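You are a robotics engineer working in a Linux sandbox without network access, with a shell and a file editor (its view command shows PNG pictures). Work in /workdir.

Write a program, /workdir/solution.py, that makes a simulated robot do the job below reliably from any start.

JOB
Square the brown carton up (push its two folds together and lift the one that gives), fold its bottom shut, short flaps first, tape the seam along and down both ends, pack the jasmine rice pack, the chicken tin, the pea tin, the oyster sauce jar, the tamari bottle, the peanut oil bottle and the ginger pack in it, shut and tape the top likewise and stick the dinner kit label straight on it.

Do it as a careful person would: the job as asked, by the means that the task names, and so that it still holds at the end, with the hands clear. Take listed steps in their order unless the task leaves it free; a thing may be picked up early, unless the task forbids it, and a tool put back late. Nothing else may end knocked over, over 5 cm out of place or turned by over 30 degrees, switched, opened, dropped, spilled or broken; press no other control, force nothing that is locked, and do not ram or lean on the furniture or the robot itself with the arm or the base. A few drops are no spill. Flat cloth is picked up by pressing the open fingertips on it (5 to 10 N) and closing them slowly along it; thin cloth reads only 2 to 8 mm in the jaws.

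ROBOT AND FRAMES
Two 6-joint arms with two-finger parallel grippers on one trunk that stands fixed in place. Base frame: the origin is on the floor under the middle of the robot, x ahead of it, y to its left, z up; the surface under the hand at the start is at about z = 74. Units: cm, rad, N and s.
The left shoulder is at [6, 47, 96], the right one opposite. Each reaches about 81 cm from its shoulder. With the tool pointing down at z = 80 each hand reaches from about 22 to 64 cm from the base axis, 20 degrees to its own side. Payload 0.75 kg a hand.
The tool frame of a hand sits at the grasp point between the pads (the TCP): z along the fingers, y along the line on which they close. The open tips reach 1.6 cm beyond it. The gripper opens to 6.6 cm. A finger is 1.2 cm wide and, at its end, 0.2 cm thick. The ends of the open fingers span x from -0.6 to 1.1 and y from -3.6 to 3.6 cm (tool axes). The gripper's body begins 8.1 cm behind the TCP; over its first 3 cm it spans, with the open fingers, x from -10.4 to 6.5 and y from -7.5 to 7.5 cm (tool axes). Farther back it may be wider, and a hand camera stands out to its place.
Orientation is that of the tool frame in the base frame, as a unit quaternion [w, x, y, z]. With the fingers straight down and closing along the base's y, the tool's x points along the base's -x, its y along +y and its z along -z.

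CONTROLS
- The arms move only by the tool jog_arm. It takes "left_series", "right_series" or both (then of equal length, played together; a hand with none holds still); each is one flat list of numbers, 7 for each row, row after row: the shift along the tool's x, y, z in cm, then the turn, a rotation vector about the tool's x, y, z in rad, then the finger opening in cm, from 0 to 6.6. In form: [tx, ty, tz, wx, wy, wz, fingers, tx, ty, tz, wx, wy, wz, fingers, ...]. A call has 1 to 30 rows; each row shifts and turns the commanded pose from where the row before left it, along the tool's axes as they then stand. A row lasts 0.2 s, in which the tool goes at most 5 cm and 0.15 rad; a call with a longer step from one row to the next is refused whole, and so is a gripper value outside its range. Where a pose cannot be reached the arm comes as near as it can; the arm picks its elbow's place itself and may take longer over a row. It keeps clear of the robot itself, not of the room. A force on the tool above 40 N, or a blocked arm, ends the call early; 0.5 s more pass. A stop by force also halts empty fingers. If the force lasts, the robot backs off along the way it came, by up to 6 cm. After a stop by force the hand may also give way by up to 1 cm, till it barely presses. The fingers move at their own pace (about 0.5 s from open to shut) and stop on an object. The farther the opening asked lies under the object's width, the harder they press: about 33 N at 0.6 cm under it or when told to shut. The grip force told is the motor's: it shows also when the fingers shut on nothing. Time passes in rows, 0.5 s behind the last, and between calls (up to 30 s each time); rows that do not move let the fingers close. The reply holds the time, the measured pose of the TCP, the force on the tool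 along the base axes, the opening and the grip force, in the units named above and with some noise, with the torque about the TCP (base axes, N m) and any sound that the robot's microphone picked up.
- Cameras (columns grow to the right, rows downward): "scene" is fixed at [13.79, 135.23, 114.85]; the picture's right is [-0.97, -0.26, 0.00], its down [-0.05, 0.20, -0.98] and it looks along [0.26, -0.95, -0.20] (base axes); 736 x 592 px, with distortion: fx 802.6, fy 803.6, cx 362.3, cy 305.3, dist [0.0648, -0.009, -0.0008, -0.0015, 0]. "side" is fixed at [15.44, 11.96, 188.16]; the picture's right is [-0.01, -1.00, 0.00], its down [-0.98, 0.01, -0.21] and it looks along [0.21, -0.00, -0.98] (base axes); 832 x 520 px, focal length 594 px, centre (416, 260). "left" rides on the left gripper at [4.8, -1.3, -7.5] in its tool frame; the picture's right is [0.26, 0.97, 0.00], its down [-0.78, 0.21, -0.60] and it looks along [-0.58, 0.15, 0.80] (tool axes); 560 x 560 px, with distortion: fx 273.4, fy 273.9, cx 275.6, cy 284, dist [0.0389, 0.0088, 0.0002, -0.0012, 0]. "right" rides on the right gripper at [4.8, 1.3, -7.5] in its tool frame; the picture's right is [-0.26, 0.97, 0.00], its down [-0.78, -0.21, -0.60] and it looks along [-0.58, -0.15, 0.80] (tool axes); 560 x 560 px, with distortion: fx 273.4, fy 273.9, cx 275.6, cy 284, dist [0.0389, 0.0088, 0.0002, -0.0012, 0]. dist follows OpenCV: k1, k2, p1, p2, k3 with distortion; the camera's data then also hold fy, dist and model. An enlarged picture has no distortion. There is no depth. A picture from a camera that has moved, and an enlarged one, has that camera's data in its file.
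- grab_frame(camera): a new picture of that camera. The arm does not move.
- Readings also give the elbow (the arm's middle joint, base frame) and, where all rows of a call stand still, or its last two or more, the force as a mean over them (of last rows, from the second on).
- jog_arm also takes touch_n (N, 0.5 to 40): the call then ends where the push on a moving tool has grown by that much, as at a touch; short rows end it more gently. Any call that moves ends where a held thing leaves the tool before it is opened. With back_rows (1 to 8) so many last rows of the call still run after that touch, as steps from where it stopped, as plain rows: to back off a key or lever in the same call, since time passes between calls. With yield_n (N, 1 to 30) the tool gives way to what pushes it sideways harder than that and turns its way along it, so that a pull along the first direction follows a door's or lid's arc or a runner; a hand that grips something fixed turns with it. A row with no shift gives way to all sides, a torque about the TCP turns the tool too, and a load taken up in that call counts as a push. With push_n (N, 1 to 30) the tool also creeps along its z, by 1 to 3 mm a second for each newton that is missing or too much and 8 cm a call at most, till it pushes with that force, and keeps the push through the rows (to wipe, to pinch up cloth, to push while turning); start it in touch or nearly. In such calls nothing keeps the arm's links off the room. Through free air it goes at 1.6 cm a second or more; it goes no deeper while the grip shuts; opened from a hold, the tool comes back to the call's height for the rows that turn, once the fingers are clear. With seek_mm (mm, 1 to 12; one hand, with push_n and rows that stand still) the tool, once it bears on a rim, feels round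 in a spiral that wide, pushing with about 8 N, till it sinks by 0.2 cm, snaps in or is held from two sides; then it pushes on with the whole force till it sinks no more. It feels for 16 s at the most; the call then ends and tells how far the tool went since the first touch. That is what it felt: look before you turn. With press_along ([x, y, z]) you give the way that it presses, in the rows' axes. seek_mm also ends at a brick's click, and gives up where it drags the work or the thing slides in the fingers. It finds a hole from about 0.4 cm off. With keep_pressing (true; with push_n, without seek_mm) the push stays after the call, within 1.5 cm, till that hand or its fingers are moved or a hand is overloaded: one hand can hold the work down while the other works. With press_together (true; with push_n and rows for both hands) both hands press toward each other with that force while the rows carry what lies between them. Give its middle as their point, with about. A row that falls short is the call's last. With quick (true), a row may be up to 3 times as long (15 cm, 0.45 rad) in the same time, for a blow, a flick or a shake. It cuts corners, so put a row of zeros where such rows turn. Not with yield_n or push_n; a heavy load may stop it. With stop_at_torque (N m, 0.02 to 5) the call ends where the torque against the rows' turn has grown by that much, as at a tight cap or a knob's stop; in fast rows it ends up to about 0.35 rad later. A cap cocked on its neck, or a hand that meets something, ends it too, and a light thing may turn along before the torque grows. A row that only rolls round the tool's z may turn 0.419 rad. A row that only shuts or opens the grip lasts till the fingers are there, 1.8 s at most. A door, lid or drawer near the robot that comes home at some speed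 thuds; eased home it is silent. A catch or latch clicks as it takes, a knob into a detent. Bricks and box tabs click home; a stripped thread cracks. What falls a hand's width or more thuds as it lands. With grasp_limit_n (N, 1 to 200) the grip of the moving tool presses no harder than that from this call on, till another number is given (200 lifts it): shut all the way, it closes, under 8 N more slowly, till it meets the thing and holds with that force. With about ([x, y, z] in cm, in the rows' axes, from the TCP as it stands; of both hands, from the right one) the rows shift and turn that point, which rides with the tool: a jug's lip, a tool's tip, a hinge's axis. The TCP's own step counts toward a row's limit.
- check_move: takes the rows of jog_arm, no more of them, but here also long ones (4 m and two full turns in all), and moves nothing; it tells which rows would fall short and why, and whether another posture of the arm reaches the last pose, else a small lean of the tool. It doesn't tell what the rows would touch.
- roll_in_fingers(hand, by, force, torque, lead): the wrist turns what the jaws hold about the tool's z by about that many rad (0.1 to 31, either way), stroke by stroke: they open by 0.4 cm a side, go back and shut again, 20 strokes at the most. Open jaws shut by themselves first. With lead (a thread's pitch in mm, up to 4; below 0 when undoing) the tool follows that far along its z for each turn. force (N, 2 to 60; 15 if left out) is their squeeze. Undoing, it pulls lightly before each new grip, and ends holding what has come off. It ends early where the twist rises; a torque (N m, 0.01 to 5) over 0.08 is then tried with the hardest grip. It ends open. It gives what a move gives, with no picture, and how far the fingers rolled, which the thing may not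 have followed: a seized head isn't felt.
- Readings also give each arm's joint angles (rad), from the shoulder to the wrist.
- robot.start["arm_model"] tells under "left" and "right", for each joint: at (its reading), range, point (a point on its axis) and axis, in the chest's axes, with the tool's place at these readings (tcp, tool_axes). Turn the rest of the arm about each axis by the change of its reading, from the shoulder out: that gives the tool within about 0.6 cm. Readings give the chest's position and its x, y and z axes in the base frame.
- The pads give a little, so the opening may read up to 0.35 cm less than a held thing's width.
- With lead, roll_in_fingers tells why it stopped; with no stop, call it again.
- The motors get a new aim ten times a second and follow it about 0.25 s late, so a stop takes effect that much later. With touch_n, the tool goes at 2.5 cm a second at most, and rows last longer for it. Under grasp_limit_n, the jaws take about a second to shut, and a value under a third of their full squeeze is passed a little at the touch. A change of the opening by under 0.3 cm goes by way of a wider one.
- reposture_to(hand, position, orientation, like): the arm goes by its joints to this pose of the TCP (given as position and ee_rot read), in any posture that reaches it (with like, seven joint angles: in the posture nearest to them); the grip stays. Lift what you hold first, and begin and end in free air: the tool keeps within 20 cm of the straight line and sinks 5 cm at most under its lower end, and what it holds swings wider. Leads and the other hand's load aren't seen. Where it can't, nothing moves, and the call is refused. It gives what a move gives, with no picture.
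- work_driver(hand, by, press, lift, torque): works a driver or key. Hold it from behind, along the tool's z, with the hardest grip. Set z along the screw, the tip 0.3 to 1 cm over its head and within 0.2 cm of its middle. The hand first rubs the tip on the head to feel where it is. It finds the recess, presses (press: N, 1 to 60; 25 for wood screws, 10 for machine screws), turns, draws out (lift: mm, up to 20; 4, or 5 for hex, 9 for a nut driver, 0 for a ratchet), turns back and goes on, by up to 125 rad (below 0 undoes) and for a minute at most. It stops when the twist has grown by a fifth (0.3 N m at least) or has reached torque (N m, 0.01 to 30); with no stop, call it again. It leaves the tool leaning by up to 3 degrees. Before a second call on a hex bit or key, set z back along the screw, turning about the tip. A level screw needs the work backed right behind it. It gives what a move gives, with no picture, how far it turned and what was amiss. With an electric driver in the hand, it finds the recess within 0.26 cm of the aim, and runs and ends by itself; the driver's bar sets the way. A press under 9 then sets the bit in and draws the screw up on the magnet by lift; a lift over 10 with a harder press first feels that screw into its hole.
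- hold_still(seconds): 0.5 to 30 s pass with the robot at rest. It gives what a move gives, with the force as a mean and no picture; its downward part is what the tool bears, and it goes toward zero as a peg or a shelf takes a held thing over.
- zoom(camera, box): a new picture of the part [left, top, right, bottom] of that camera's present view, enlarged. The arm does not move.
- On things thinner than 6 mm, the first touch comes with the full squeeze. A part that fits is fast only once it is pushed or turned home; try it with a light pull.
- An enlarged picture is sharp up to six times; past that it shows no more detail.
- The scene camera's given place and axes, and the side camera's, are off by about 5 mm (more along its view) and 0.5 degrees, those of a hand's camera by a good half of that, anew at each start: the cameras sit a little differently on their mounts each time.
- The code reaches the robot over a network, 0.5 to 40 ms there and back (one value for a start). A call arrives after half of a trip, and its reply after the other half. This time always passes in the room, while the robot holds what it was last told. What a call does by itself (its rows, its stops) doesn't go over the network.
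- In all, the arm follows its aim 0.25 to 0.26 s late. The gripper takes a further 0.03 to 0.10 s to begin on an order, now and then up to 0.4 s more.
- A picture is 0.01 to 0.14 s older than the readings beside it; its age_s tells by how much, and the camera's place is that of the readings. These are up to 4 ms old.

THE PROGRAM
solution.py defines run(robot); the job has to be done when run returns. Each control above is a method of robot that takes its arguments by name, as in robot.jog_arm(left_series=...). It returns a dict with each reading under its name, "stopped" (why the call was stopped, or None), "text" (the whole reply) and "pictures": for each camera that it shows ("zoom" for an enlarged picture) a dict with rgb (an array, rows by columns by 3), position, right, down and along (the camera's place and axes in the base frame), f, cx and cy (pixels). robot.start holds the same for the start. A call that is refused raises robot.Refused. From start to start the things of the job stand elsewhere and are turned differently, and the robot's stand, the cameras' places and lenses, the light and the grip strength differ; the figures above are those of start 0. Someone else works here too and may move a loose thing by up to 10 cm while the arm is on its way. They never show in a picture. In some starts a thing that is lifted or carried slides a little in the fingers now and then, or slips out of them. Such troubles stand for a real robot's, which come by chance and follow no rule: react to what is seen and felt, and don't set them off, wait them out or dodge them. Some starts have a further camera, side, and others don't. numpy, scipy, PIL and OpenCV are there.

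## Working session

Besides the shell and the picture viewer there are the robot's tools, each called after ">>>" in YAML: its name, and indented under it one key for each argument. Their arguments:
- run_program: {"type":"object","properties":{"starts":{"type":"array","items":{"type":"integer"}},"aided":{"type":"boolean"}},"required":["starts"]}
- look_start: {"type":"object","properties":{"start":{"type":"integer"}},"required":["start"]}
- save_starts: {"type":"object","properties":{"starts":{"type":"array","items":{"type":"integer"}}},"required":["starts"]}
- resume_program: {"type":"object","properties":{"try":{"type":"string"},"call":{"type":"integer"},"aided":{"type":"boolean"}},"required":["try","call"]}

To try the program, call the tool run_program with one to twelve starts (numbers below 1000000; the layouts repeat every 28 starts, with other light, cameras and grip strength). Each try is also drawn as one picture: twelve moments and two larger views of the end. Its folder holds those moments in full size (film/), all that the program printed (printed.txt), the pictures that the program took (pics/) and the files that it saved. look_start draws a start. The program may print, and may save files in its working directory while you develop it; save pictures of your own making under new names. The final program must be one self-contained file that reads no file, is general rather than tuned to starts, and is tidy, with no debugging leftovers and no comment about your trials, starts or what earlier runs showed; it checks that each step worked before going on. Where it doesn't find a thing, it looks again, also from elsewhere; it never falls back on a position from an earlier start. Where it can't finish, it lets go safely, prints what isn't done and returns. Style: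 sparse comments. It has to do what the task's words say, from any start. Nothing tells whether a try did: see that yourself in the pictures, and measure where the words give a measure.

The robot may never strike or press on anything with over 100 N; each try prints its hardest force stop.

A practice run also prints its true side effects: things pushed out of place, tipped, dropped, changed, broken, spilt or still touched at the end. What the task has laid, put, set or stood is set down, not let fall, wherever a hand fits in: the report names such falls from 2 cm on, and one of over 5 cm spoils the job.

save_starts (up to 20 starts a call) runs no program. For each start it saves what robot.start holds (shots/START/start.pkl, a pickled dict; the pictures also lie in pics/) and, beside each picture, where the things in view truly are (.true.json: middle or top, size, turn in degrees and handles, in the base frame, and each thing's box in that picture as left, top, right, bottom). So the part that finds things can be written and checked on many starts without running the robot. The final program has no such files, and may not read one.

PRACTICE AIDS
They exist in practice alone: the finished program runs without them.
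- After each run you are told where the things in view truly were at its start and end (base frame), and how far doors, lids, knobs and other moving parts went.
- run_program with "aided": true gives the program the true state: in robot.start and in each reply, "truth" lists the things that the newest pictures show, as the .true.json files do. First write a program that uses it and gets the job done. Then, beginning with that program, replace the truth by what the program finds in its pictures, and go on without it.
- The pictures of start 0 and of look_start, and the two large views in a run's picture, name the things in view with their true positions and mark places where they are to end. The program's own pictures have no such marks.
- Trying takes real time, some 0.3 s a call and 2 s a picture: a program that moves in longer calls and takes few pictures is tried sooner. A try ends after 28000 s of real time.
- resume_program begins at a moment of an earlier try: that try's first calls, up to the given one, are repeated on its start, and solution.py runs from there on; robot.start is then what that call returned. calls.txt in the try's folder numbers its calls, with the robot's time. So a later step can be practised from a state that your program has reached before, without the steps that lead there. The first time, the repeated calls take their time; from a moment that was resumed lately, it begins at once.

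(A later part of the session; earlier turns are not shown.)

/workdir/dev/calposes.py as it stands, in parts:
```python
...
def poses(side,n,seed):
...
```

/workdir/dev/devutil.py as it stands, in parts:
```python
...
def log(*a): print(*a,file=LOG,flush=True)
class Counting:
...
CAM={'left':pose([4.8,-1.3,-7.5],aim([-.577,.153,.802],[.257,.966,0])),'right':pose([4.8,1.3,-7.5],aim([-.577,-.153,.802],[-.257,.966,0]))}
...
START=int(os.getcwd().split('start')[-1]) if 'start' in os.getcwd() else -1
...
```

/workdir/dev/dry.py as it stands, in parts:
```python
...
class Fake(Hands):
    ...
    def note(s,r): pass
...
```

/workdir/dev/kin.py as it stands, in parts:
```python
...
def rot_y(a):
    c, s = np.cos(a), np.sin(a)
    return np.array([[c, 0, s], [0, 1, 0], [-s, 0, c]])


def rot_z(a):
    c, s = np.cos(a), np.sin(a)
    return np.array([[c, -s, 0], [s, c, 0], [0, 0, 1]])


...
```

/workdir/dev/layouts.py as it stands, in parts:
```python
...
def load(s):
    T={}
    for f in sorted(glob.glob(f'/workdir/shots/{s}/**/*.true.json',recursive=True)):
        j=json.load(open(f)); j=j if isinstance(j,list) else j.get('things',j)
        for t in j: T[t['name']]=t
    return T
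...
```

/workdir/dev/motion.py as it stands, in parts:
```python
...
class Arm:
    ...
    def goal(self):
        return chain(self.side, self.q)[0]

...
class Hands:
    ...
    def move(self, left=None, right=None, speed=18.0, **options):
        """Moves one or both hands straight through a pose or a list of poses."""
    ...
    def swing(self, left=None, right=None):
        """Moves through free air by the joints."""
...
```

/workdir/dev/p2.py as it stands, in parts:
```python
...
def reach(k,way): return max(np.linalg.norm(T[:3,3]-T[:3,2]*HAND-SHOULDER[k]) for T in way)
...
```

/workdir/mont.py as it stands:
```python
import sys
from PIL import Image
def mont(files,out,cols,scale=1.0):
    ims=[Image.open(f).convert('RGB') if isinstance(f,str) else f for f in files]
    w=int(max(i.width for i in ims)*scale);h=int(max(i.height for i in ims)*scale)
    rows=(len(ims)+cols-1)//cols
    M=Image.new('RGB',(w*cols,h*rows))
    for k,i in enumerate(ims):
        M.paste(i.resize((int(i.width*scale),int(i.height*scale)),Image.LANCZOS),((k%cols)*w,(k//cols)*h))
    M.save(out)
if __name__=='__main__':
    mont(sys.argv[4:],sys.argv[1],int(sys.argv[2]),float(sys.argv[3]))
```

```bash
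cd /workdir/runs; for r in 016 032 033 041 044 046 047; do echo "#### $r"; tail -n +3 ${r}_*/solution.py; done; echo; cat 030*/log.txt | cut -c1-200
```

```text
#### 016
def run(robot):
    h=begin(robot); h.left.grip=h.right.grip=0
    h.grip(0,0)
    for k,(hA,hC) in enumerate([(.38,.75),(.38,.55),(.2,.7)]):
        F=cframe(h)
        def P(s,y,z,t=20):
            R=aim(lean(t,-s*Y),-s*Y); T=F@pose([0,y,z],R); return T@pose([-.8,0,-1.6])
        if not k: h.swing(P(1,13,6),P(-1,-29,6))
        h.move(P(1,11.8,hA),P(-1,-27.8,hC),speed=6)
        h.move(P(1,10.5,hA),P(-1,-26.5,hC),speed=2); state(h,'touch')
        h.move(P(1,8.5,hA),P(-1,-24.5,hC),speed=2); state(h,'sq')
        for a in (5,8,12):
            c,s=np.cos(np.radians(a)),np.sin(np.radians(a))
            h.move(P(1,8.5,hA),P(-1,-11-16*c+2.5,hC-.56+16*s),speed=2); state(h,a)
        mark(h,'sq')
        if max(np.abs(shear(h)))>5: pic(h,'open','side',F[:3,3],30); break
        h.move(P(1,10,hA),P(-1,-26,hC),speed=4)
        h.move(P(1,12,hA),P(-1,-28,hC),speed=4)
#### 032
def run(robot):
    h=begin(robot,'030_start26/r168')
    h.move(h.left.goal@pose([0,0,-6]),speed=8); h.note(h.robot.hold_still(seconds=20)); state(h,'free')
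    h.move(right=pose([5,0,0])@h.right.goal,speed=6); h.move(right=pose([0,0,-.4])@h.right.goal,speed=6); state(h); mark(h,'sq')
    P=np.array(truth(h)['brown carton right bottom flap']['pivot']); log(P)
    def L(a,r=5,off=.5):
        a=np.radians(a); return tip(P+[r*np.sin(a)-off*np.cos(a),-3,r*np.cos(a)+off*np.sin(a)],lean(20,-Y),Y)
    h.left.grip=0; h.move([pose([-1.5,0,6])@L(0),pose([-1.5,0,0])@L(0)])
    now=0
    for a in(45,90,110,135):
        h.move([L(b) for b in np.linspace(now,a,8)],speed=8); state(h,a); now=a*.6
        h.move(pose([0,0,7])@L(a*.8,3),speed=8); state(h,'rest'); h.note(h.robot.hold_still(seconds=5)); state(h,'5s')
    pic(h,'e','side',[45,0,95],25); mark(h,'near')
#### 033
def run(robot):
    h=begin(robot,'032_start26/near')
    P=np.array(truth(h)['brown carton right bottom flap']['pivot']); log(P)
    def L(x,z): return tip(P+[x,-3,z],lean(20,-Y),Y)
    h.move([L(4,2),L(4,-3.2)],speed=8); state(h); h.note(h.robot.hold_still(seconds=25)); state(h)
    h.move(L(4,4),speed=8); state(h,'rest')
    h.left.grip=6.6; h.move([L(1,4),L(1,-3.5)],speed=8); state(h)
    for g in(4.5,3,1.5):
        h.left.grip=g; h.move(L(min(1,g/2-.3),-3.5),speed=2,grasp_limit_n=12); h.note(h.robot.hold_still(seconds=1)); state(h,g)
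    h.left.grip=6.6; h.move(L(1,-3.5),speed=2,grasp_limit_n=200); h.move(L(1,4),speed=8); state(h,'rest'); mark(h,'near')
#### 041
def run(robot):
    h=begin(robot,'040_start26/turned'); K=kframe(h)
    G=pose([46.25,-34.0,76.9],turn(Z,5)); G0=pose([-4.5,-1.7,0.3],aim(-Z,X))
    K2=pose([42,-8,93.2],turn(Z,-36)); h.move([blend(K,K2,t)@inv(K)@h.left.goal for t in np.linspace(0,1,6)[1:]],speed=5); state(h); K=kframe(h); log(K); mark(h,'turned')
    h.swing(right=pose([0,0,22])@G@G0); h.move(right=G@G0,speed=10); h.settle('right',within=.2); h.grip(right=0); h.move(right=pose([4,0,25])@G@G0@pose([0,0,0],turn(Z,15)),speed=8)
    GT=inv(pose([0,0,0],turn(Y,-56))@inv(G0)); GT=gunfit(h,GT); pic(h,'a','right'); mark(h,'gun'); log(h.right.q)
    def P(x,z,a): return K@pose([x,0,z],np.column_stack([-Z,X,-Y])@turn(Z,a))@pose([-14.1,5,0])@GT
    h.swing(right=pose([-3,-14,0])@P(14,-3,3)); GT=gunfit(h,GT); h.move(right=P(14,-3,3)); h.settle('right',within=.3); GT=gunfit(h,GT); pic(h,'b','right'); h.mem['GT']=GT; mark(h,'wall')
    for a in((12.6,-3,3),(11.6,-3,3),(10.6,-3,3),(10.6,-1,5),(10.6,1.3,5),(10,2,5),(6,1,5),(0,1,5)):
        h.move(right=P(*a),speed=4); state(h,a); gunstate(h,GT)
        if a[0]>7: pic(h,str(a),'scene',apply(K,[12,0,0]),7)
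    mark(h,'mid')
#### 044
def run(robot):
    h=begin(robot,'041_start26/wall'); K=kframe(h); GT=h.mem['GT']; h.right.weight=3.5; h.right.weight_at=apply(inv(GT),[3,0,0]); h.right.trim*=0
    def P(x,z,a): return K@pose([x,0,z],np.column_stack([-Z,X,-Y])@turn(Z,a))@pose([-14.1,5,0])@GT
    def go(*A):
        for a in A:
            h.move(right=P(*a),speed=4); t=truth(h).get('red tape gun') if h.robot.n else None
            G=inv(K)@h.right.at@inv(GT); log(h.robot.n,a,'roller',apply(G,[14.1,-5,0]),'tq %.2f'%(K[:3,1]@h.reply['right_wrist_torque']),'gap',h.right.gap,h.right.force)
    go((14,-4,-5),(9.3,-4,-7),(9.3,-1,-5),(11,.8,0),(10.7,1.7,0),(10.3,.6,0),(6,.6,0),(0,.6,0))
    h.move([pose([0,0,3])@h.left.goal,pose([0,14,5])@h.left.goal]); go((-5,.6,5))
    H=K@tip([3,5.5,-.9],lean(45,.5*X-Y),Y-.5*X); h.swing(pose([2,5,3])@H); h.move([pose([0,0,3])@H,H],speed=6); state(h); mark(h,'side')
    go((-10.8,.6,5),(-13.5,1,10),(-14.5,0,65),(-14,-1.7,65),(-11.6,-1.7,68),(-11.6,-3.5,68),(-11.6,-6,68)); mark(h,'down')
    go((-12.5,-6,50),(-12.5,-6,40),(-12.7,-6,30),(-16,-5,30),(-17,3,20))
    h.move(right=pose([5,-20,6])@h.right.goal); GT=gunfit(h,GT)
    G=pose([46.25,-34,76.9],turn(Z,5)); G0=pose([-4.5,-1.7,0.3],aim(-Z,X))
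    h.swing(right=pose([4,0,25])@G@G0@pose([0,0,0],turn(Z,15))); h.move(right=pose([4,0,11])@G@G0,speed=8); h.right.weight=1; h.move(right=G@G0,speed=8); h.right.weight=0; h.grip(right=4.5); h.move(right=pose([0,0,12])@G@G0)
    h.move([pose([0,0,3])@h.left.goal,pose([0,12,5])@h.left.goal]); state(h); mark(h,'taped')
    h.swing(view('left',apply(K,[-11,0,-3]),18,[.5,-1,-.9],-Z),view('right',apply(K,[11,0,-3]),20,[-.1,1,-.5],-Z)); pic(h,'far','right',apply(K,[11,0,-3]),10)
    pic(h,'near','left',apply(K,[-11,0,-3]),10); mark(h,'looked')
#### 046
def run(robot):
    h=begin(robot,'044_start26/taped'); B=kframe(h,87.6)
    M=pose([41,-1,97],turn(Z,-5)); E=pose([39,-1,79.8],turn(Z,-25))
    def hold(s,cam,t,d): return tip([0,s*(8.35+d+.55*abs(np.sin(np.radians(t)))),-3],[0,-s*np.cos(np.radians(t)),-np.sin(np.radians(t))],cam*Z)
    def way(s,cam,r):
        F=pose([0,0,0],turn(Y,180)); q=-1.
        return [pose([0,0,6])@B@hold(s,cam,42,4),B@hold(s,cam,42,2),B@hold(s,cam,42,q),pose([0,0,9])@B@hold(s,cam,35,q)]+[M@pose([0,0,0],turn(Y,r*a))@hold(s,cam,0,q) for a in range(0,181,20)]+[pose([0,0,11])@E@F@hold(s,cam,-35,q),E@F@hold(s,cam,-42,q),E@F@hold(s,cam,-42,2.5),pose([0,0,10])@E@F@hold(s,cam,-42,5)]
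    best=[]
    for r in(1,-1):
        o=[max([(*h.arms[k].entry(way(s,c,r)),c) for c in(1,-1)],key=lambda e:e[0]) for k,s in zip(SIDES,(1,-1))]; log(r,o); best.append((min(o[0][0],o[1][0]),r,o))
    _,r,o=max(best,key=lambda e:e[0]); W=[way(s,e[2],r) for s,e in zip((1,-1),o)]
    h.left.grip=h.right.grip=6.6; h.move(right=pose([0,0,10])@h.right.goal); h.swing(o[0][1],o[1][1])
    def go(a,b,**k): h.move(W[0][a:b],W[1][a:b],**k)
    go(1,2); go(2,3,speed=4); go(3,4,speed=8); go(4,15); go(15,16,speed=6); go(16,17,speed=5); go(17,18); state(h); mark(h,'flipped')
    K=tframe(h); log(K); h.left.grip=h.right.grip=0
    def L(s,a,off=-.6): return K@tip(fp(s*Y,a,6,off),lean(20+.05*a,-s*Y+.6*X),-X)
    h.swing(*[pose([0,0,4])@L(s,0,-2) for s in(1,-1)]); h.move(*[[L(s,0,-2)]+[L(s,-a) for a in range(0,121,15)] for s in(1,-1)],speed=8); state(h); pic(h,'a','side',[40,0,85],30)
    h.note(h.robot.hold_still(seconds=8)); h.move(*[[L(s,-a,-1.5) for a in(90,60,30,0)] for s in(1,-1)],speed=8); state(h)
    def S(s,a,off=-.6): return K@tip(fp(-s*X,a,6,off),lean(20,-s*Y+.3*X),-X)
    h.move(*[[S(s,0,-2)]+[S(s,-a) for a in range(0,121,15)] for s in(1,-1)],speed=8); state(h); pic(h,'b','side',[40,0,85],30)
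    h.note(h.robot.hold_still(seconds=8)); h.move(*[[S(s,-a,-1.5) for a in(90,60,30)] for s in(1,-1)],speed=8); state(h)
    h.left.grip=h.right.grip=6.6; h.swing(pose([30,20,103],aim(-Z,-X)),pose([35,-30,103],aim(-Z,-X))); state(h); mark(h,'spread')
    for n,p in(('rice',[31.3,38.6,78.4]),('chicken',[53.1,30.5,77]),('oyster',[35.6,47.8,77.3]),('tamari',[61.1,44,78.5]),('oil',[52.9,22.9,78]),('ginger',[38.9,40.2,77])): pic(h,n,'scene',p,7)
#### 047
def run(robot):
    h=begin(robot,'046_start26/flipped')
    K=tframe(h); log(K); h.left.grip=h.right.grip=0
    def L(s,a,off=-.6): return K@tip(fp(s*Y,a,6,off),lean(20+.05*a,-s*Y+.6*X),-X)
    h.swing(*[pose([0,0,4])@L(s,0,-2) for s in(1,-1)]); h.move(*[[L(s,0,-2)]+[L(s,-a) for a in range(0,121,15)] for s in(1,-1)],speed=8); state(h); pic(h,'a','side',[40,0,85],30)
    h.note(h.robot.hold_still(seconds=8)); h.move(*[[L(s,-a,-1.5) for a in(90,60,30,0)] for s in(1,-1)],speed=8); state(h)
    def S(s,a,off=-.6): return K@tip(fp(-s*X,a,6,off),lean(20,-s*Y+.3*X),-X)
    h.move(*[[S(s,0,-2)]+[S(s,-a) for a in range(0,121,15)] for s in(1,-1)],speed=8); state(h); pic(h,'b','side',[40,0,85],30)
    h.note(h.robot.hold_still(seconds=8)); h.move(*[[S(s,-a,-1.5) for a in(90,60,30)] for s in(1,-1)],speed=8); state(h)
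    h.left.grip=h.right.grip=6.6; h.swing(pose([30,20,103],aim(-Z,-X)),pose([35,-30,103],aim(-Z,-X))); state(h); mark(h,'spread')
    for n,p in(('rice',[31.3,38.6,78.4]),('chicken',[53.1,30.5,77]),('oyster',[35.6,47.8,77.3]),('tamari',[61.1,44,78.5]),('oil',[52.9,22.9,78]),('ginger',[38.9,40.2,77])): pic(h,n,'scene',p,7)

36  S=44.6 lb=-1 ton[41.2, 3.2, 88.0] y-135 t88 | l e[0.  0.  0.1] F[ 3  0 -1] g4.54 | r e[-0.  -0.1 -0.1] F[-14 -10  -3] g0.26
39  S=44.1 lb=-1 rb=3 ton[41.4, 3.3, 88.0] y-134 t88 | l e[-0.  -0.2 -0. ] F[-5  8  1] g0.24 | r e[ 0.1  0.1 -0.1] F[-8 -6 -2] g0.26
## mark both call 41
42 130 S=125.8 bb=-7 lb=1 rb=1 ton[40.5, 11.2, 87.6] y142 t90 | l e[-0.7 -0.4  0.1] F[-4 -1  0] g0.26 | r e[-0.   0.2 -0.7] F[14 11  1] g0.23
44 65 S=64.9 bb=-2 rb=2 ton[39.1, 5.0, 87.9] y-155 t89 | l e[-0.2  0.   0. ] F[-6  8  0] g0.24 | r e[ 0.  -0.  -0.2] F[-13 -10  -4] g0.23
45 rest S=64.7 bb=-2 rb=1 ton[39.1, 5.0, 87.9] y-155 t89 | l e[-0.2 -0.  -0.2] F[-4  7 -2] g6.59 | r e[ 0.1 -0.  -0.1] F[-13 -10  -4] g0.23
## mark r130 call 46
48 150 S=135.0 bb=-8 fb=-4 lb=2 rb=3 ton[44.3, 11.8, 87.7] y126 t90 | l e[-1.  -0.9 -0.1] F[-12  -4  -2] g0.32 | r e[ 0.   0.5 -0.6] F[19 15  2] g0.38
50 75 S=74.8 bb=-2 fb=-2 rb=2 ton[38.4, 6.1, 88.1] y-165 t90 | l e[-0.1  0.1 -0. ] F[-5  8 -2] g0.25 | r e[0. 0. 0.] F[-13 -10  -4] g0.22
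51 rest S=74.5 bb=-2 fb=-2 rb=1 ton[38.4, 6.1, 88.0] y-165 t90 | l e[ 0.  -0.1  0. ] F[-5  8 -2] g6.59 | r e[-0.1  0.1 -0. ] F[-13  -9  -3] g0.22
## mark r150 call 52
54 168 S=135.0 bb=-9 fb=-2 lb=4 rb=4 ton[48.9, 10.5, 87.7] y115 t90 | l e[-1.6 -1.9  0.2] F[-18  -7   0] g0.94 | r e[ 0.4  0.2 -0.6] F[22 16  1] g1.23
56 88 S=87.7 bb=-2 fb=-2 rb=2 ton[38.2, 7.6, 88.1] y-178 t91 | l e[0.1 0.2 0.2] F[-4  8  2] g0.25 | r e[ 0.1 -0.1 -0. ] F[-13  -8  -3] g0.26
57 rest S=87.3 bb=-2 fb=-2 rb=1 ton[38.1, 7.7, 88.1] y-178 t91 | l e[ 0.1  0.  -0.1] F[-5  8 -2] g6.59 | r e[ 0.  0. -0.] F[-13 -10  -4] g0.24
## mark r168 call 58
```

```bash
cd /workdir/runs; for r in 049 052 053 054 055; do echo "#### $r"; tail -n +3 ${r}_*/solution.py; done
```

```text
#### 049
L=[('jasmine rice pack',(31.3,38.6,-18),8.8,4,(-7,-2.1,0,8)),('chicken tin',(53.1,30.5,-35),6,5.4,(6.3,3.1,37,30)),('pea tin',(63.1,13.4,-30),7.4,5.4,(7,-3.4,-41,30)),('oyster sauce jar',(35.6,47.8,0),6.6,3.9,(1.6,-.6,2,17)),('tamari bottle',(61.1,44,0),9,2.2,(-7.3,3.8,5,15)),('peanut oil bottle',(52.9,22.9,-27),8,2.2,(-.9,-5,-80,30)),('ginger pack',(38.9,40.2,29),6,3,(-1.3,4.6,-89,0))]
def run(robot):
    h=begin(robot,'047_start26/spread')
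    for n,(x,y,a),H,w,(sx,sy,sa,t) in L:
        K=tframe(h,74.65)
        G=tip([0,0,H-1.9]+.8*np.sin(np.radians(t))*X,lean(t,X),-X); A=pose([x,y,74],turn(Z,a))
        h.left.grip=min(6.6,w+2); U=pose([0,0,15])@A@G@pose([0,0,-4]); h.move([U,pose([0,0,2.6])@A@G]); h.settle('left',within=.2,tries=2); e=h.left.lag; h.move(A@G,speed=6); h.grip(left=0); g=h.left.gap
        h.left.weight=1.2; h.move(U); h.move(K@pose([-4,2,18],turn(Z,sa))@G); K=tframe(h,74.65); B=K@pose([sx,sy,.1],turn(Z,sa)); h.move(pose([0,0,9.5])@B@G); e2=h.left.lag; h.move(B@G,speed=6); state(h,n); log(g,e,e2,truth(h).get(n) if h.robot.n else 0,B[:3,3])
        h.left.weight=0; h.grip(left=min(6.6,h.left.gap+.8)); h.move(pose([0,0,7])@B@G,speed=10); h.move(K@pose([-5,2,16],turn(Z,sa))@G)
    h.swing(pose([30,20,103],aim(-Z,-X))); state(h); mark(h,'packed'); pic(h,'a','side',[40,0,80],22)
#### 052
def run(robot):
    h=begin(robot,'049_start26/packed'); K=tframe(h); h.left.grip=h.right.grip=0
    def S(s,a,off,y=0,t=40,r=6,d=0): return K@tip(fp(-s*X,a,r,off,s*y),lean(t,-s*Y+s*d*X),-s*Y+s*d*X)
    def way(s): return [pose([0,0,5])@S(s,-70,1.8,r=9.5,d=.45),S(s,-70,1.8,r=9.5,d=.45),S(s,-70,1.6,r=7.8,d=.45),S(s,-50,1.5,r=7.3,d=.45),S(s,-25,1.1,r=6.7,d=.45),S(s,0,.7,r=6.3,d=.45),S(s,25,.6,d=.4),S(s,50,.5,d=.3),S(s,75,.3),S(s,92,.2)]
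    W=[way(1),way(-1)]; o=[h.arms[k].entry(w) for k,w in zip(SIDES,W)]; log(o)
    h.swing(o[0][1],o[1][1])
    for a,b in((1,3),(3,5),(5,7),(7,10)): h.move(W[0][a:b],W[1][a:b],speed=8); state(h,b)
    pic(h,'a','side',[40,0,85],25)
    def Wd(x,z): return K@tip([x,4,z],lean(35,-Y),-Y)
    h.move(Wd(-8,8)); state(h,'rest'); K=tframe(h); h.left.grip=6.6; h.move(Wd(-7.5,8)); 
    h.move([Wd(-7.5,6.5),Wd(-4,5.5),Wd(-1.5,2.5),Wd(-.8,1.2),Wd(0,.3),Wd(0,-1.6)],S(-1,100,.2,4,40,5.5),speed=6); state(h,'wedge')
    h.move(right=[S(-1,90,6,6,40),S(-1,90,9,16,40)]); state(h,'alone'); pic(h,'b','side',[40,0,85],25); mark(h,'wedge')
    def Lg(s,a,off,t,r=6): return K@tip(fp(s*Y,a,r,off,-3*s),lean(t,-s*Y),-s*Y)
    def way(s): return [pose([0,0,9])@Lg(s,-70,2,50,10),Lg(s,-70,2,55,10),Lg(s,-70,1.8,55,7.5),Lg(s,-50,1.3,55,6.7),Lg(s,-25,.8,50),Lg(s,0,.5,45),Lg(s,25,.5,40),Lg(s,50,.5,40),Lg(s,75,.3,40,5.5),Lg(s,90,-.4,40,5)]
    w=way(-1); h.move(right=w[0]); h.move(right=w[1:5],speed=8); state(h); h.move(right=w[5:],speed=8); state(h,'right long'); pic(h,'c','side',[40,0,85],25)
    h.left.grip=0; w=way(1); h.move([Wd(0,7),w[0]]); state(h); h.move(w[1:5],speed=8); state(h); h.move(w[5:],speed=8); state(h,'left long'); pic(h,'d','side',[40,0,85],25); mark(h,'shut')
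#### 053
def run(robot):
    h=begin(robot,'052_start26/shut'); K=tframe(h,85.35)
    H=K@tip([-6,0,-.5],lean(40,X-Y),Y-X); h.move(pose([0,0,3])@h.left.goal); h.left.grip=6.6; h.move(pose([0,5,8])@h.left.goal); state(h)
    O=lambda *d:K@pose(d)@inv(K)@H
    h.swing(O(0,4,10)); h.move([O(0,2.5,8),O(0,1.5,4),H],speed=8); state(h)
    h.move(right=pose([0,-10,12])@h.right.goal); h.right.grip=4.5; state(h)
    G=pose([47.4,-34.3,76.9],turn(Z,5)); G0=pose([-4.5,-1.7,0.3],aim(-Z,X))
    h.swing(right=pose([0,0,22])@G@G0); h.move(right=G@G0,speed=10); h.settle('right',within=.2,tries=2); h.grip(right=0); h.move(right=pose([4,0,25])@G@G0@pose([0,0,0],turn(Z,15)),speed=8)
    GT=inv(pose([0,0,0],turn(Y,-36))@inv(G0)); GT=gunfit(h,GT); h.right.weight=3.5; h.right.weight_at=apply(inv(GT),[3,0,0])
    def P(x,z,a): return K@pose([x,0,z],np.column_stack([-Z,X,-Y])@turn(Z,a))@pose([-14.1,5,0])@GT
    h.swing(right=pose([-6,-14,8])@P(14,-3,3)); K=tframe(h,85.35); GT=gunfit(h,GT); h.move(right=[P(15,4,0),P(14,-3,0)]); GT=gunfit(h,GT); h.mem['GT']=GT; pic(h,'g','right'); mark(h,'wall')
    def go(*A):
        for a in A:
            h.move(right=P(*a),speed=4); G=inv(K)@h.right.at@inv(GT); log(h.robot.n,a,'roller',apply(G,[14.1,-5,0]),h.right.force)
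    go((14,-4,-5),(9.3,-4,-7),(9.3,-1,-5),(11,.8,0),(10.7,1.7,0),(10.3,.6,0),(6,.6,0),(0,.6,0))
    h.move([pose([0,0,3])@h.left.goal,pose([0,14,5])@h.left.goal]); state(h); go((-5,.6,5))
    H=K@tip([3,5.5,-.9],lean(45,.5*X-Y),Y-.5*X); h.swing(pose([2,5,3])@H); h.move([pose([0,0,3])@H,H],speed=6); state(h)
    go((-10.8,.6,5),(-13.5,1,10),(-14.5,0,62),(-14,-1.7,62),(-11.6,-1.7,65),(-11.6,-3.5,65),(-11.6,-5.5,65)); pic(h,'down','scene',[22,5,88],22); gunfit(h,GT); mark(h,'down')
    go((-14,-6,55),(-16,-6,30),(-17,-6,15)); pic(h,'off','scene',[25,5,82],10); go((-18,-3,15),(-18,3,15)); pic(h,'off','scene',[25,5,82],10)
    h.move(right=pose([5,-20,10])@h.right.goal); pic(h,'off','scene',[25,5,82],10)
    G=pose([46.25,-34,76.9],turn(Z,5))
    h.swing(right=pose([4,0,25])@G@G0@pose([0,0,0],turn(Z,15))); h.move(right=pose([4,0,11])@G@G0,speed=8); h.right.weight=1; h.move(right=G@G0,speed=8); h.right.weight=0; h.grip(right=4.5); h.move(right=pose([0,0,15])@G@G0)
    h.move([pose([0,0,3])@h.left.goal,pose([0,15,10])@h.left.goal]); state(h); h.right.grip=6.6
    h.swing(right=view('right',[63,-31,81],18,[1,.5,-.5],Z)); mark(h,'taped'); pic(h,'l','right',[63,-31,80],10); pic(h,'l','scene',[66,-31,80],10); pic(h,'l','side',[66,-31,80],14); pic(h,'t','side',[39,0,85],20)
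#### 054
def run(robot):
    h=begin(robot,'053_start26/taped'); K=tframe(h,85.35)
    h.swing(view('left',[75,0,84],25,[1,-.3,-.5],Z)); pic(h,'sheet','left',[75,-3,82],11); h.swing(pose([35,30,103],aim(-Z,-X)))
    h.move(right=pose([0,0,8])@h.right.goal); h.swing(right=view('right',apply(K,[11,0,-3]),24,[-.1,1,-.7],-Z)); pic(h,'far','right',apply(K,[11,0,-3]),8)
    L=pose([66.7,-31,81.5]); G=tip([-5.7+1.3,0,-.9],lean(50,X),Y); h.right.grip=3.6
    def lab(n): log(n,truth(h).get('dinner kit label') if h.robot.n else 0,h.right.gap,h.right.lag,h.right.force); pic(h,n,'scene',h.right.at[:3,3]+[4,0,0],9)
    h.swing(right=pose([-4,0,10])@L@G); h.move(right=L@pose([-3.5,0,.6])@G); h.settle('right',within=.2,tries=2); h.move(right=L@pose([0,0,.4])@G,speed=4); lab('open'); mark(h,'at')
    h.grip(right=0); lab('shut'); h.move(right=L@pose([-1,0,2])@G,speed=3); lab('up'); h.move(right=L@pose([-3,0,5])@G,speed=3); lab('up2'); h.move(right=L@pose([-8,0,14])@G,speed=5); lab('off'); pic(h,'hand','right')
    h.move(right=L@tip([-12,0,14],lean(80,X),Y)); lab('level'); pic(h,'hand','right'); mark(h,'held')
#### 055
def run(robot):
    h=begin(robot,'054_start26/at'); K=pose([38.9,-.7,85.5],turn(Z,-22.6))
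    h.swing(pose([25,40,103],aim(-Z,-X)))
    L=pose([61,-31,81.5]); G=lambda u,z:L@tip([u,0,z],lean(50,X),Y)
    def lab(n,p=1,at=None):
        t=truth(h).get('dinner kit label') if h.robot.n else 0; log(h.robot.n,n,t and (t['centre'],apply(inv(K),t['centre']),t['yaw'],t['tilt'],t['foot_top_z']),h.right.gap,h.right.lag,h.left.lag)
        if p: pic(h,n,'scene',h.right.at[:3,3]+[4,0,0] if at is None else at,9)
    h.move(right=G(2.3,-.7),speed=4); lab('in'); h.move(right=G(2.1,1),speed=3); lab('lift'); h.grip(right=0); lab('shut'); h.move(right=[G(0,5),G(-6,14)],speed=5); lab('off')
    P=lambda x,z,t=55:K@tip([x,-4,z],lean(t,X),Y)
    h.move(right=P(-5,14)); h.move(right=P(-2,8.5)); lab('over'); mark(h,'over')
    h.move(right=[P(-1.7,6.5),P(-3.2,4),P(-3.8,1.5)],speed=4); lab('down')
    Q=lambda x,y,z:K@tip([x,y-4,z],lean(40,.5*X-Y),-X); h.left.grip=0
    h.move(Q(2,6,12)); h.move([Q(3,0,3),Q(3,0,-.8)],speed=6); lab('press')
    h.move(right=P(-3.9,.6),speed=3); h.right.grip=1.2; h.move(right=P(-3.6,1),speed=2); lab('open'); h.move(right=[P(-8,1),P(-11,5)],speed=3); lab('out',at=apply(K,[0,-4,0])); h.move(right=pose([0,-15,8])@h.right.goal)
    h.move(Q(3,0,4)); lab('free',at=apply(K,[0,-4,0])); mark(h,'laid')
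    for x in(0,-2.5,-5,5):
        h.move([Q(x,0,2),Q(x,0,-.8),Q(x,0,2)],speed=6); lab(str(x),0)
    h.move(Q(0,15,12)); lab('end',at=apply(K,[0,-4,0])); pic(h,'t','side',[39,0,85],20); mark(h,'done')
```

```bash
cd /workdir/dev; python3 layouts.py; python3 - <<'E'
import cv2
im=cv2.imread('../v/a.png'); print(im.shape)
E
cd /workdir; python3 mont.py v/b.jpg 2 0.9 start0/pics/000_scene.png start0/pics/000_side.png start0/pics/000_left.png start0/pics/000_right.png
```

```text
(680, 2030, 3)
```

View /workdir/v/a.png

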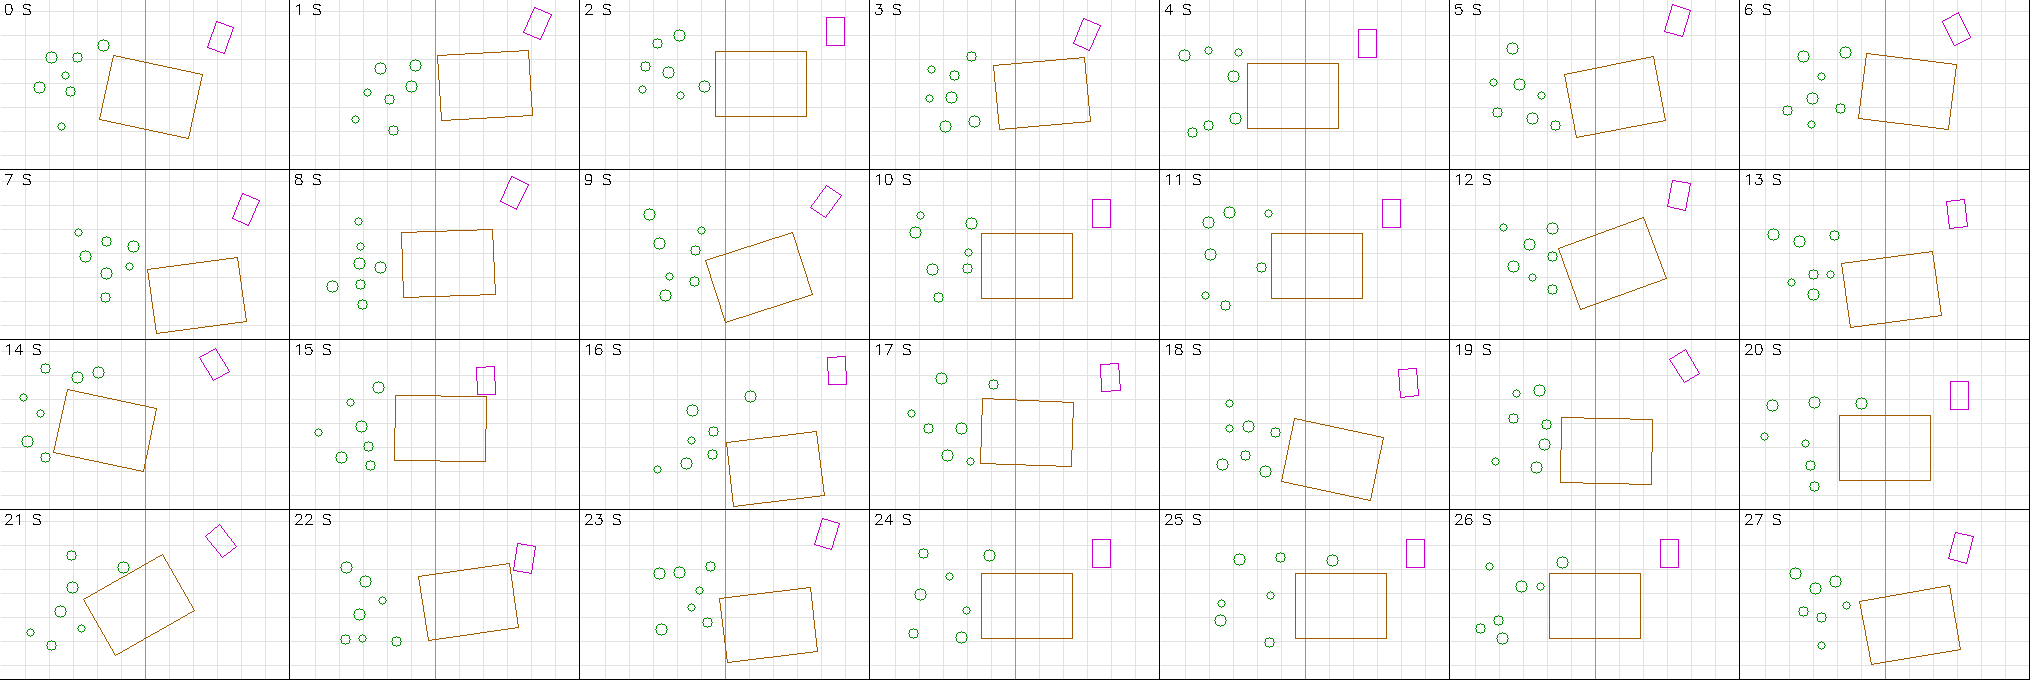

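View /workdir/v/b.jpg

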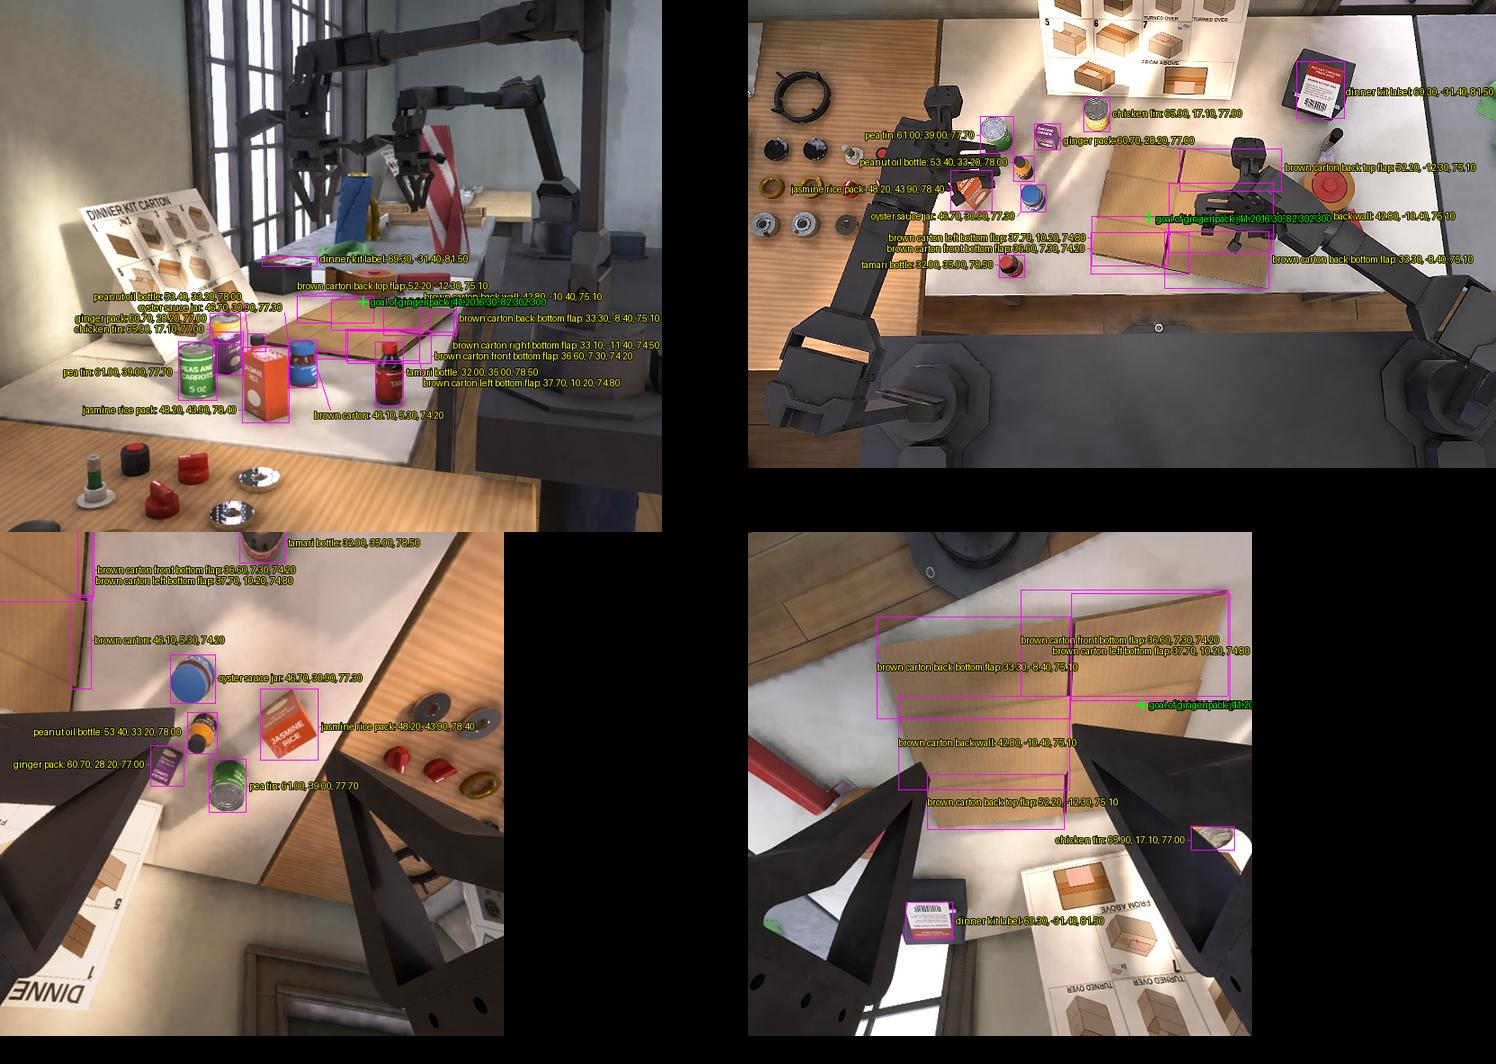

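```bash
cd /workdir/runs; for r in 005_start26 049_start26 053_start26 046_start26; do echo $r; stat -c '%y %n' $r/solution.py $r/log.txt $r/calls.txt $r/printed.txt 2>/dev/null| cut -c12-19,36-; head -2 $r/calls.txt | cut -c1-100; tail -1 $r/calls.txt | cut -c1-100; done; ls 049_start26 049_start26/pics | head -40; du -sh /workdir/runs; df -h /workdir | tail -1
cd ../dev; python3 - <<'E'
from layouts import *
np.set_printoptions(precision=1,suppress=True)
for s in range(28):
    st=pickle.load(open(f'/workdir/shots/{s}/start.pkl','rb')); T=load(s); g=T.get('red tape gun'); c=T['brown carton']; l=T['dinner kit label']
    print(s,np.array(st['left_position']).round(),np.array(st['right_position']).round(),'C',c['centre'],c['yaw']+90,'G',g and (g['centre'][:2],g['yaw']),'L',l['centre'][:2],l['yaw'])
print(set(k for s in range(28) for k in load(s)))
E
python3 -c "import cv2,scipy,numpy,sys;print(cv2.__version__,scipy.__version__,numpy.__version__,sys.version)"
```

```text
005_start26
13:44:14 005_start26/solution.py
00:00:00 005_start26/calls.txt
13:45:21 005_start26/printed.txt
1 1.6 s reposture_to
2 3.5 s reposture_to
46 39.8 s grab_frame
049_start26
16:15:24 049_start26/solution.py
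16:18:00 049_start26/log.txt
00:00:00 049_start26/calls.txt
16:15:24 049_start26/printed.txt
1 1.2 s jog_arm
2 4.7 s jog_arm
286 553.9 s zoom
053_start26
16:37:14 053_start26/solution.py
16:42:23 053_start26/log.txt
00:00:00 053_start26/calls.txt
16:37:15 053_start26/printed.txt
1 1.2 s jog_arm
2 4.7 s jog_arm
366 690.0 s zoom
046_start26
15:55:50 046_start26/solution.py
15:56:20 046_start26/log.txt
00:00:00 046_start26/calls.txt
15:56:20 046_start26/printed.txt
1 1.2 s jog_arm
2 4.7 s jog_arm
188 376.8 s hold_still
049_start26:
calls.txt
film
film.png
log.txt
packed.pkl
pics
printed.txt
rec.pk
solution.py
v_286_a.jpg

049_start26/pics:
351_zoom.json
351_zoom.png
751M	/workdir/runs
/dev/vda        252G  2.3G   79G   3% /
0 [ 42.  38. 103.] [35. -6. 99.] C [46.1, 5.3, 74.2] -12.0 G None L [69.3, -31.4] -110.0
1 [ 33.  71. 105.] [ 33. -12.  99.] C [48.7, -12.9, 74.2] 3.0 G None L [75.1, -42.8] -114.0
2 [ 38.  24. 103.] [ 33. -14. 104.] C [49.7, -7.0, 74.2] 0.0 G None L [71.7, -46.0] -90.0
3 [ 39.  29. 105.] [ 28.  -6. 107.] C [45.2, -3.2, 74.2] 5.0 G None L [70.6, -29.9] -113.0
4 [ 43.  42. 104.] [29.  2. 99.] C [44.7, 13.0, 74.2] 0.0 G None L [66.7, -26.0] -90.0
5 [ 35.  23. 108.] [ 35.  -3. 102.] C [42.8, -0.5, 74.2] 11.0 G None L [76.2, -34.4] -107.0
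6 [ 39.  28. 108.] [35. -4. 99.] C [47.7, -1.4, 74.2] -7.0 G None L [72.6, -29.8] -62.0
7 [42. 76. 99.] [ 37. -20. 103.] C [31.4, -13.7, 74.2] 8.0 G None L [68.5, -42.0] -113.0
8 [ 36.  32. 102.] [ 35.  -5. 103.] C [45.7, 2.4, 74.2] 2.0 G None L [75.2, -33.0] -116.0
9 [ 31.  17. 108.] [ 27. -11. 106.] C [37.5, -6.5, 74.2] 18.0 G None L [71.7, -42.1] -125.0
10 [ 43.  34. 105.] [35. -6. 99.] C [44.7, 3.0, 74.2] 0.0 G None L [66.7, -36.0] -90.0
11 [ 40.  31. 105.] [35. -7. 99.] C [44.7, 3.0, 74.2] 0.0 G None L [66.7, -36.0] -90.0
12 [ 36.  22. 105.] [ 34. -11.  99.] C [43.2, 0.4, 74.2] 20.0 G None L [74.3, -35.0] -101.0
13 [ 33.  37. 106.] [ 29.  -4. 107.] C [33.9, 5.2, 74.2] 8.0 G None L [66.6, -30.1] -83.0
14 [ 30.  38. 108.] [29.  2. 99.] C [48.7, 24.4, 74.2] -12.0 G None L [74.6, -29.0] -59.0
15 [ 43.  39. 106.] [35. -3. 99.] C [48.1, 5.6, 74.2] -1.0 G None L [67.8, -21.4] -88.0
16 [35.  7. 99.] [ 31. -17. 106.] C [30.1, -13.0, 74.2] 7.0 G None L [72.0, -46.7] -88.0
17 [ 34.  24. 108.] [35. -4. 99.] C [46.4, 3.0, 74.2] -2.0 G None L [69.3, -39.7] -87.0
18 [ 33.  26. 111.] [ 29.  -5. 107.] C [36.6, -3.6, 74.2] -12.0 G None L [67.0, -43.0] -86.0
19 [ 39.  34. 104.] [35. -3. 99.] C [38.8, 3.2, 74.2] -1.0 G None L [73.9, -37.4] -58.0
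20 [ 34.  32. 105.] [29.  1. 99.] C [39.7, 8.0, 74.2] 0.0 G None L [61.7, -31.0] -90.0
21 [ 33.  33. 102.] [35.  0. 99.] C [41.2, 9.5, 74.2] 30.0 G None L [71.8, -31.7] -51.0
22 [ 34.  24. 104.] [ 34. -10. 104.] C [45.3, -6.1, 74.2] 8.0 G None L [64.7, -37.3] -98.0
23 [38. 17. 99.] [ 32. -15. 104.] C [35.9, -10.3, 74.2] 7.0 G None L [74.9, -42.5] -107.0
24 [ 36.  31. 112.] [ 29.  -4. 106.] C [44.7, 3.0, 74.2] 0.0 G None L [66.7, -36.0] -90.0
25 [ 26.  13. 110.] [ 28.  -9. 105.] C [44.7, -7.0, 74.2] 0.0 G None L [66.7, -46.0] -90.0
26 [ 36.  31. 110.] [ 29.  -3. 107.] C [44.7, 8.0, 74.2] 0.0 G None L [66.7, -31.0] -90.0
27 [ 37.  29. 106.] [35. -5. 99.] C [35.5, -2.7, 74.2] 10.0 G None L [69.1, -31.6] -105.0
{'brown carton front bottom flap', 'peanut oil bottle', 'brown carton left bottom flap', 'pea tin', 'brown carton right bottom flap', 'brown carton left top flap', 'brown carton back wall', 'tamari bottle', 'burner head', 'flame ring', 'brown carton front top flap', 'brown carton right wall', 'burner cap', 'brown carton left wall', 'ginger pack', 'dinner kit label', 'brown carton back bottom flap', 'chicken tin', 'brown carton inside', 'brown carton', 'jasmine rice pack', 'brown carton back top flap', 'oyster sauce jar'}
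4.12.0 1.16.1 2.3.5 3.13.15 (main, Aug  5 2026, 12:25:43) [GCC 15.3.0]
```

```bash
mkdir -p /workdir/src && cd /workdir/src && cat > a_kin.py <<'E'
"""Sets up a carton, packs a dinner kit in it, tapes it shut and labels it."""
import itertools

import cv2
import numpy as np
from scipy.optimize import least_squares
from scipy.spatial.transform import Rotation

X, Y, Z = np.eye(3)
TABLE = 74.0
OPEN = 6.6
SIDES = ('left', 'right')


class Trouble(Exception):
    pass


# ---- Geometry ----

def vec(*values):
    return np.array(values, float)


def norm(v):
    return np.linalg.norm(v, axis=-1)


def unit(v):
    v = np.asarray(v, float)
    return v / (norm(v)[..., None] + 1e-12)


def sin(degrees):
    return np.sin(np.radians(degrees))


def cos(degrees):
    return np.cos(np.radians(degrees))


def wrap(angle, period=2 * np.pi):
    return (angle + period / 2) % period - period / 2


def bearing(v):
    return np.degrees(np.arctan2(v[1], v[0]))


def rot(v):
    return cv2.Rodrigues(np.array(v, float))[0]


def rotvec(R):
    return Rotation.from_matrix(R).as_rotvec()


def pose(p, R=np.eye(3)):
    T = np.eye(4)
    T[:3, :3], T[:3, 3] = R, p
    return T


def shift(x, y, z):
    return pose((x, y, z))


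def turn(axis, degrees):
    return pose(0, rot(unit(axis) * np.radians(degrees)))


def spot(x, y, z, yaw):
    return shift(x, y, z) @ turn(Z, yaw)


def inv(T):
    return pose(-T[:3, :3].T @ T[:3, 3], T[:3, :3].T)


def apply(T, points):
    return np.asarray(points, float) @ T[:3, :3].T + T[:3, 3]


def blend(A, B, t):
    return pose(A[:3, 3] + t * (B[:3, 3] - A[:3, 3]), A[:3, :3] @ rot(t * rotvec(A[:3, :3].T @ B[:3, :3])))


def apart(A, B):
    """The distance and the angle between two poses."""
    return norm(A[:3, 3] - B[:3, 3]), np.arccos(np.clip(((A[:3, :3] * B[:3, :3]).sum() - 1) / 2, -1, 1))


def aim(z, x):
    z = unit(z)
    x = unit(x - z * np.dot(x, z))
    return np.column_stack([x, np.cross(z, x), z])


def lean(degrees, toward):
    return unit(toward) * sin(degrees) - Z * cos(degrees)


def tip(point, along, camera):
    """The tool pose with the fingertips at a point and the hand's camera on a given side."""
    return pose(point, aim(along, camera)) @ shift(-0.25, 0, -1.6)


# ---- Kinematics ----

SHOULDER = {'left': vec(6, 47, 96), 'right': vec(6, -47, 96)}
UPPER, KINK, FORE, HAND = 30.58, 0.196, 30.0, 19.98
LOW = vec(-3.05, -1.81, 0.25, -3.05, -1.83, -3.05)
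HIGH = vec(3.05, 1.22, 3.10, 3.05, 2.19, 3.05)


def chain(side, q):
    """The tool pose, and a point on each joint's axis with its direction."""
    R0 = rot(Z * q[0])
    elbow = SHOULDER[side] + R0 @ rot(Y * (q[1] + KINK))[:, 2] * UPPER
    R2 = R0 @ rot(Y * (q[1] + q[2]))
    wrist = elbow + R2[:, 2] * FORE
    R3 = R2 @ rot(Z * q[3])
    R = R3 @ rot(Y * q[4]) @ rot(Z * q[5])
    points = np.array([SHOULDER[side], SHOULDER[side], elbow, wrist, wrist, wrist])
    axes = np.array([Z, R0[:, 1], R0[:, 1], R2[:, 2], R3[:, 1], R[:, 2]])
    return pose(wrist + R[:, 2] * HAND, R), points, axes


def jacobian(side, q):
    T, points, axes = chain(side, q)
    return np.vstack([np.cross(axes, T[:3, 3] - points).T, axes.T])


def stretch(side, T):
    return norm(T[:3, 3] - T[:3, 2] * HAND - SHOULDER[side])


def postures(side, T):
    """Both wrist postures for a tool pose; none when it is out of reach."""
    w = T[:3, 3] - T[:3, 2] * HAND - SHOULDER[side]
    d = norm(w)
    if not 12 < d < UPPER + FORE - 0.3:
        return []
    bend = np.arccos((d * d - UPPER ** 2 - FORE ** 2) / (2 * UPPER * FORE))
    q0 = np.arctan2(w[1], w[0])
    q1 = np.arccos(w[2] / d) - np.arctan2(FORE * np.sin(bend), UPPER + FORE * np.cos(bend)) - KINK
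    q2 = bend + KINK
    W = (rot(Z * q0) @ rot(Y * (q1 + q2))).T @ T[:3, :3]
    q3, q4, q5 = np.arctan2(W[1, 2], W[0, 2]), np.arccos(np.clip(W[2, 2], -1, 1)), np.arctan2(W[2, 1], -W[2, 0])
    return [vec(q0, q1, q2, q3, q4, q5), vec(q0, q1, q2, wrap(q3 + np.pi), -q4, wrap(q5 + np.pi))]


def weight_torques(side, q):
    T, points, axes = chain(side, q)
    masses = ((0.8, 0.35 * points[1] + 0.65 * points[2], 2), (0.75, 0.4 * points[2] + 0.6 * points[3], 3),
              (1.0, points[3] + 9 * T[:3, 2], 6))
    torque = np.zeros(6)
    for mass, centre, n in masses:
        arm = centre - points[:n]
        torque[:n] += 0.0981 * mass * (arm[:, 0] * axes[:n, 1] - arm[:, 1] * axes[:n, 0])
    return torque


def ease(q):
    return min((q - LOW).min(), (HIGH - q).min())
E
cat > /workdir/solution.py <<'E'
import sys; sys.path.insert(0,'/workdir/dev')
from devutil import *
import itertools
def gaze(side,eye,target,roll,down=.2):
    d=unit(np.array(target)-eye); back=SHOULDER[side]-np.array(eye)+30*Z*0; back[2]=0
    R=aim(d,unit(back)*.6+Z)@rot_z(np.radians(roll))@rot_y(down)
    return pose(eye-R@CAM[side][:3,3],R)
def views(a,C,n=7):
    Q=[]
    for az,tl,roll,d in itertools.product(range(0,360,30),(5,22,40,52),(-80,-40,0,40,80),(30,42)):
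        eye=C-d*lean(tl,turn(Z,az)@X); T=gaze(a.side,eye,C,roll); P=postures(a.side,T)
        if not P: continue
        q=P[0]; w=apply(T,[0,0,-20])
        if ease(q)<.3 or q[4]<.35 or abs(q[3])>1.4 or T[2,3]<90 or max(w[0],eye[0])>52 or min(w[0],eye[0])<20 or abs(w[1])>48 or apply(T,[-11,0,-11])[2]<88: continue
        Q.append(q)
    Q=np.array(Q); S=[a.q]; W=vec(2,1.5,1.5,1,1,.7)
    for _ in range(n): S.append(Q[np.min([np.linalg.norm((Q-s)*W,axis=1) for s in S],0).argmax()])
    O=[S.pop(0)]
    while S: O.append(S.pop(int(np.argmin([np.abs(s-O[-1]).max() for s in S]))))
    log(a.side,len(Q)); return O[1:]
def run(robot):
    t0=time.time(); robot=Counting(robot); h=Hands(robot); D=[]; T={t['name']:t for t in robot.start['truth']}
    def snap(k):
        r=robot.grab_frame(camera=k); D.append((k,r['pictures'][k],{s:h.arms[s].reading for s in SIDES})); T.update({t['name']:t for t in r['truth']})
    still=lambda:h.note(robot.hold_still(seconds=.5))
    h.move(*[pose([0,0,max(0,108-a.goal[2,3])])@a.goal for a in h.arms.values()])
    home={k:gaze(k,vec(28,a.sign*38,117),[40,a.sign*36,74],0) for k,a in h.arms.items()}
    for e,t in(((40,36,120),(58,32,74)),((30,20,118),(42,16,74)),((28,38,117),(40,36,74))):
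        h.swing(*[gaze(k,vec(*e)*[1,a.sign,1],vec(*t)*[1,a.sign,1],0) for k,a in h.arms.items()]); snap('left'); snap('right')
    t=T['brown carton']; C=apply(pose([*t['centre'][:2],74],turn(Z,t['yaw']+90)),[0,-8,0])
    for k,a in h.arms.items():
        h.swing(**{k:gaze(k,vec(36,a.sign*14,116),[58,a.sign*2,74],0)}); snap(k)
        for q in views(a,C):
            mid=(q+a.q)/2
            if chain(k,mid)[0][2,3]<96: mid[1]-=.25; h.swing(**{k:mid})
            h.swing(**{k:q}); r=a.reading; still(); log(np.degrees(a.reading-r).round(2).tolist()); snap(k)
        h.swing(**{k:a.q-vec(0,.3,0,0,0,0)}); h.swing(**{k:home[k]})
    pickle.dump((D,T),open(f'/workdir/data/survey{START}.pkl','wb')); log(time.time()-t0,h.reply['time'])
E
mkdir -p /workdir/data
```

```text
(no output)
```

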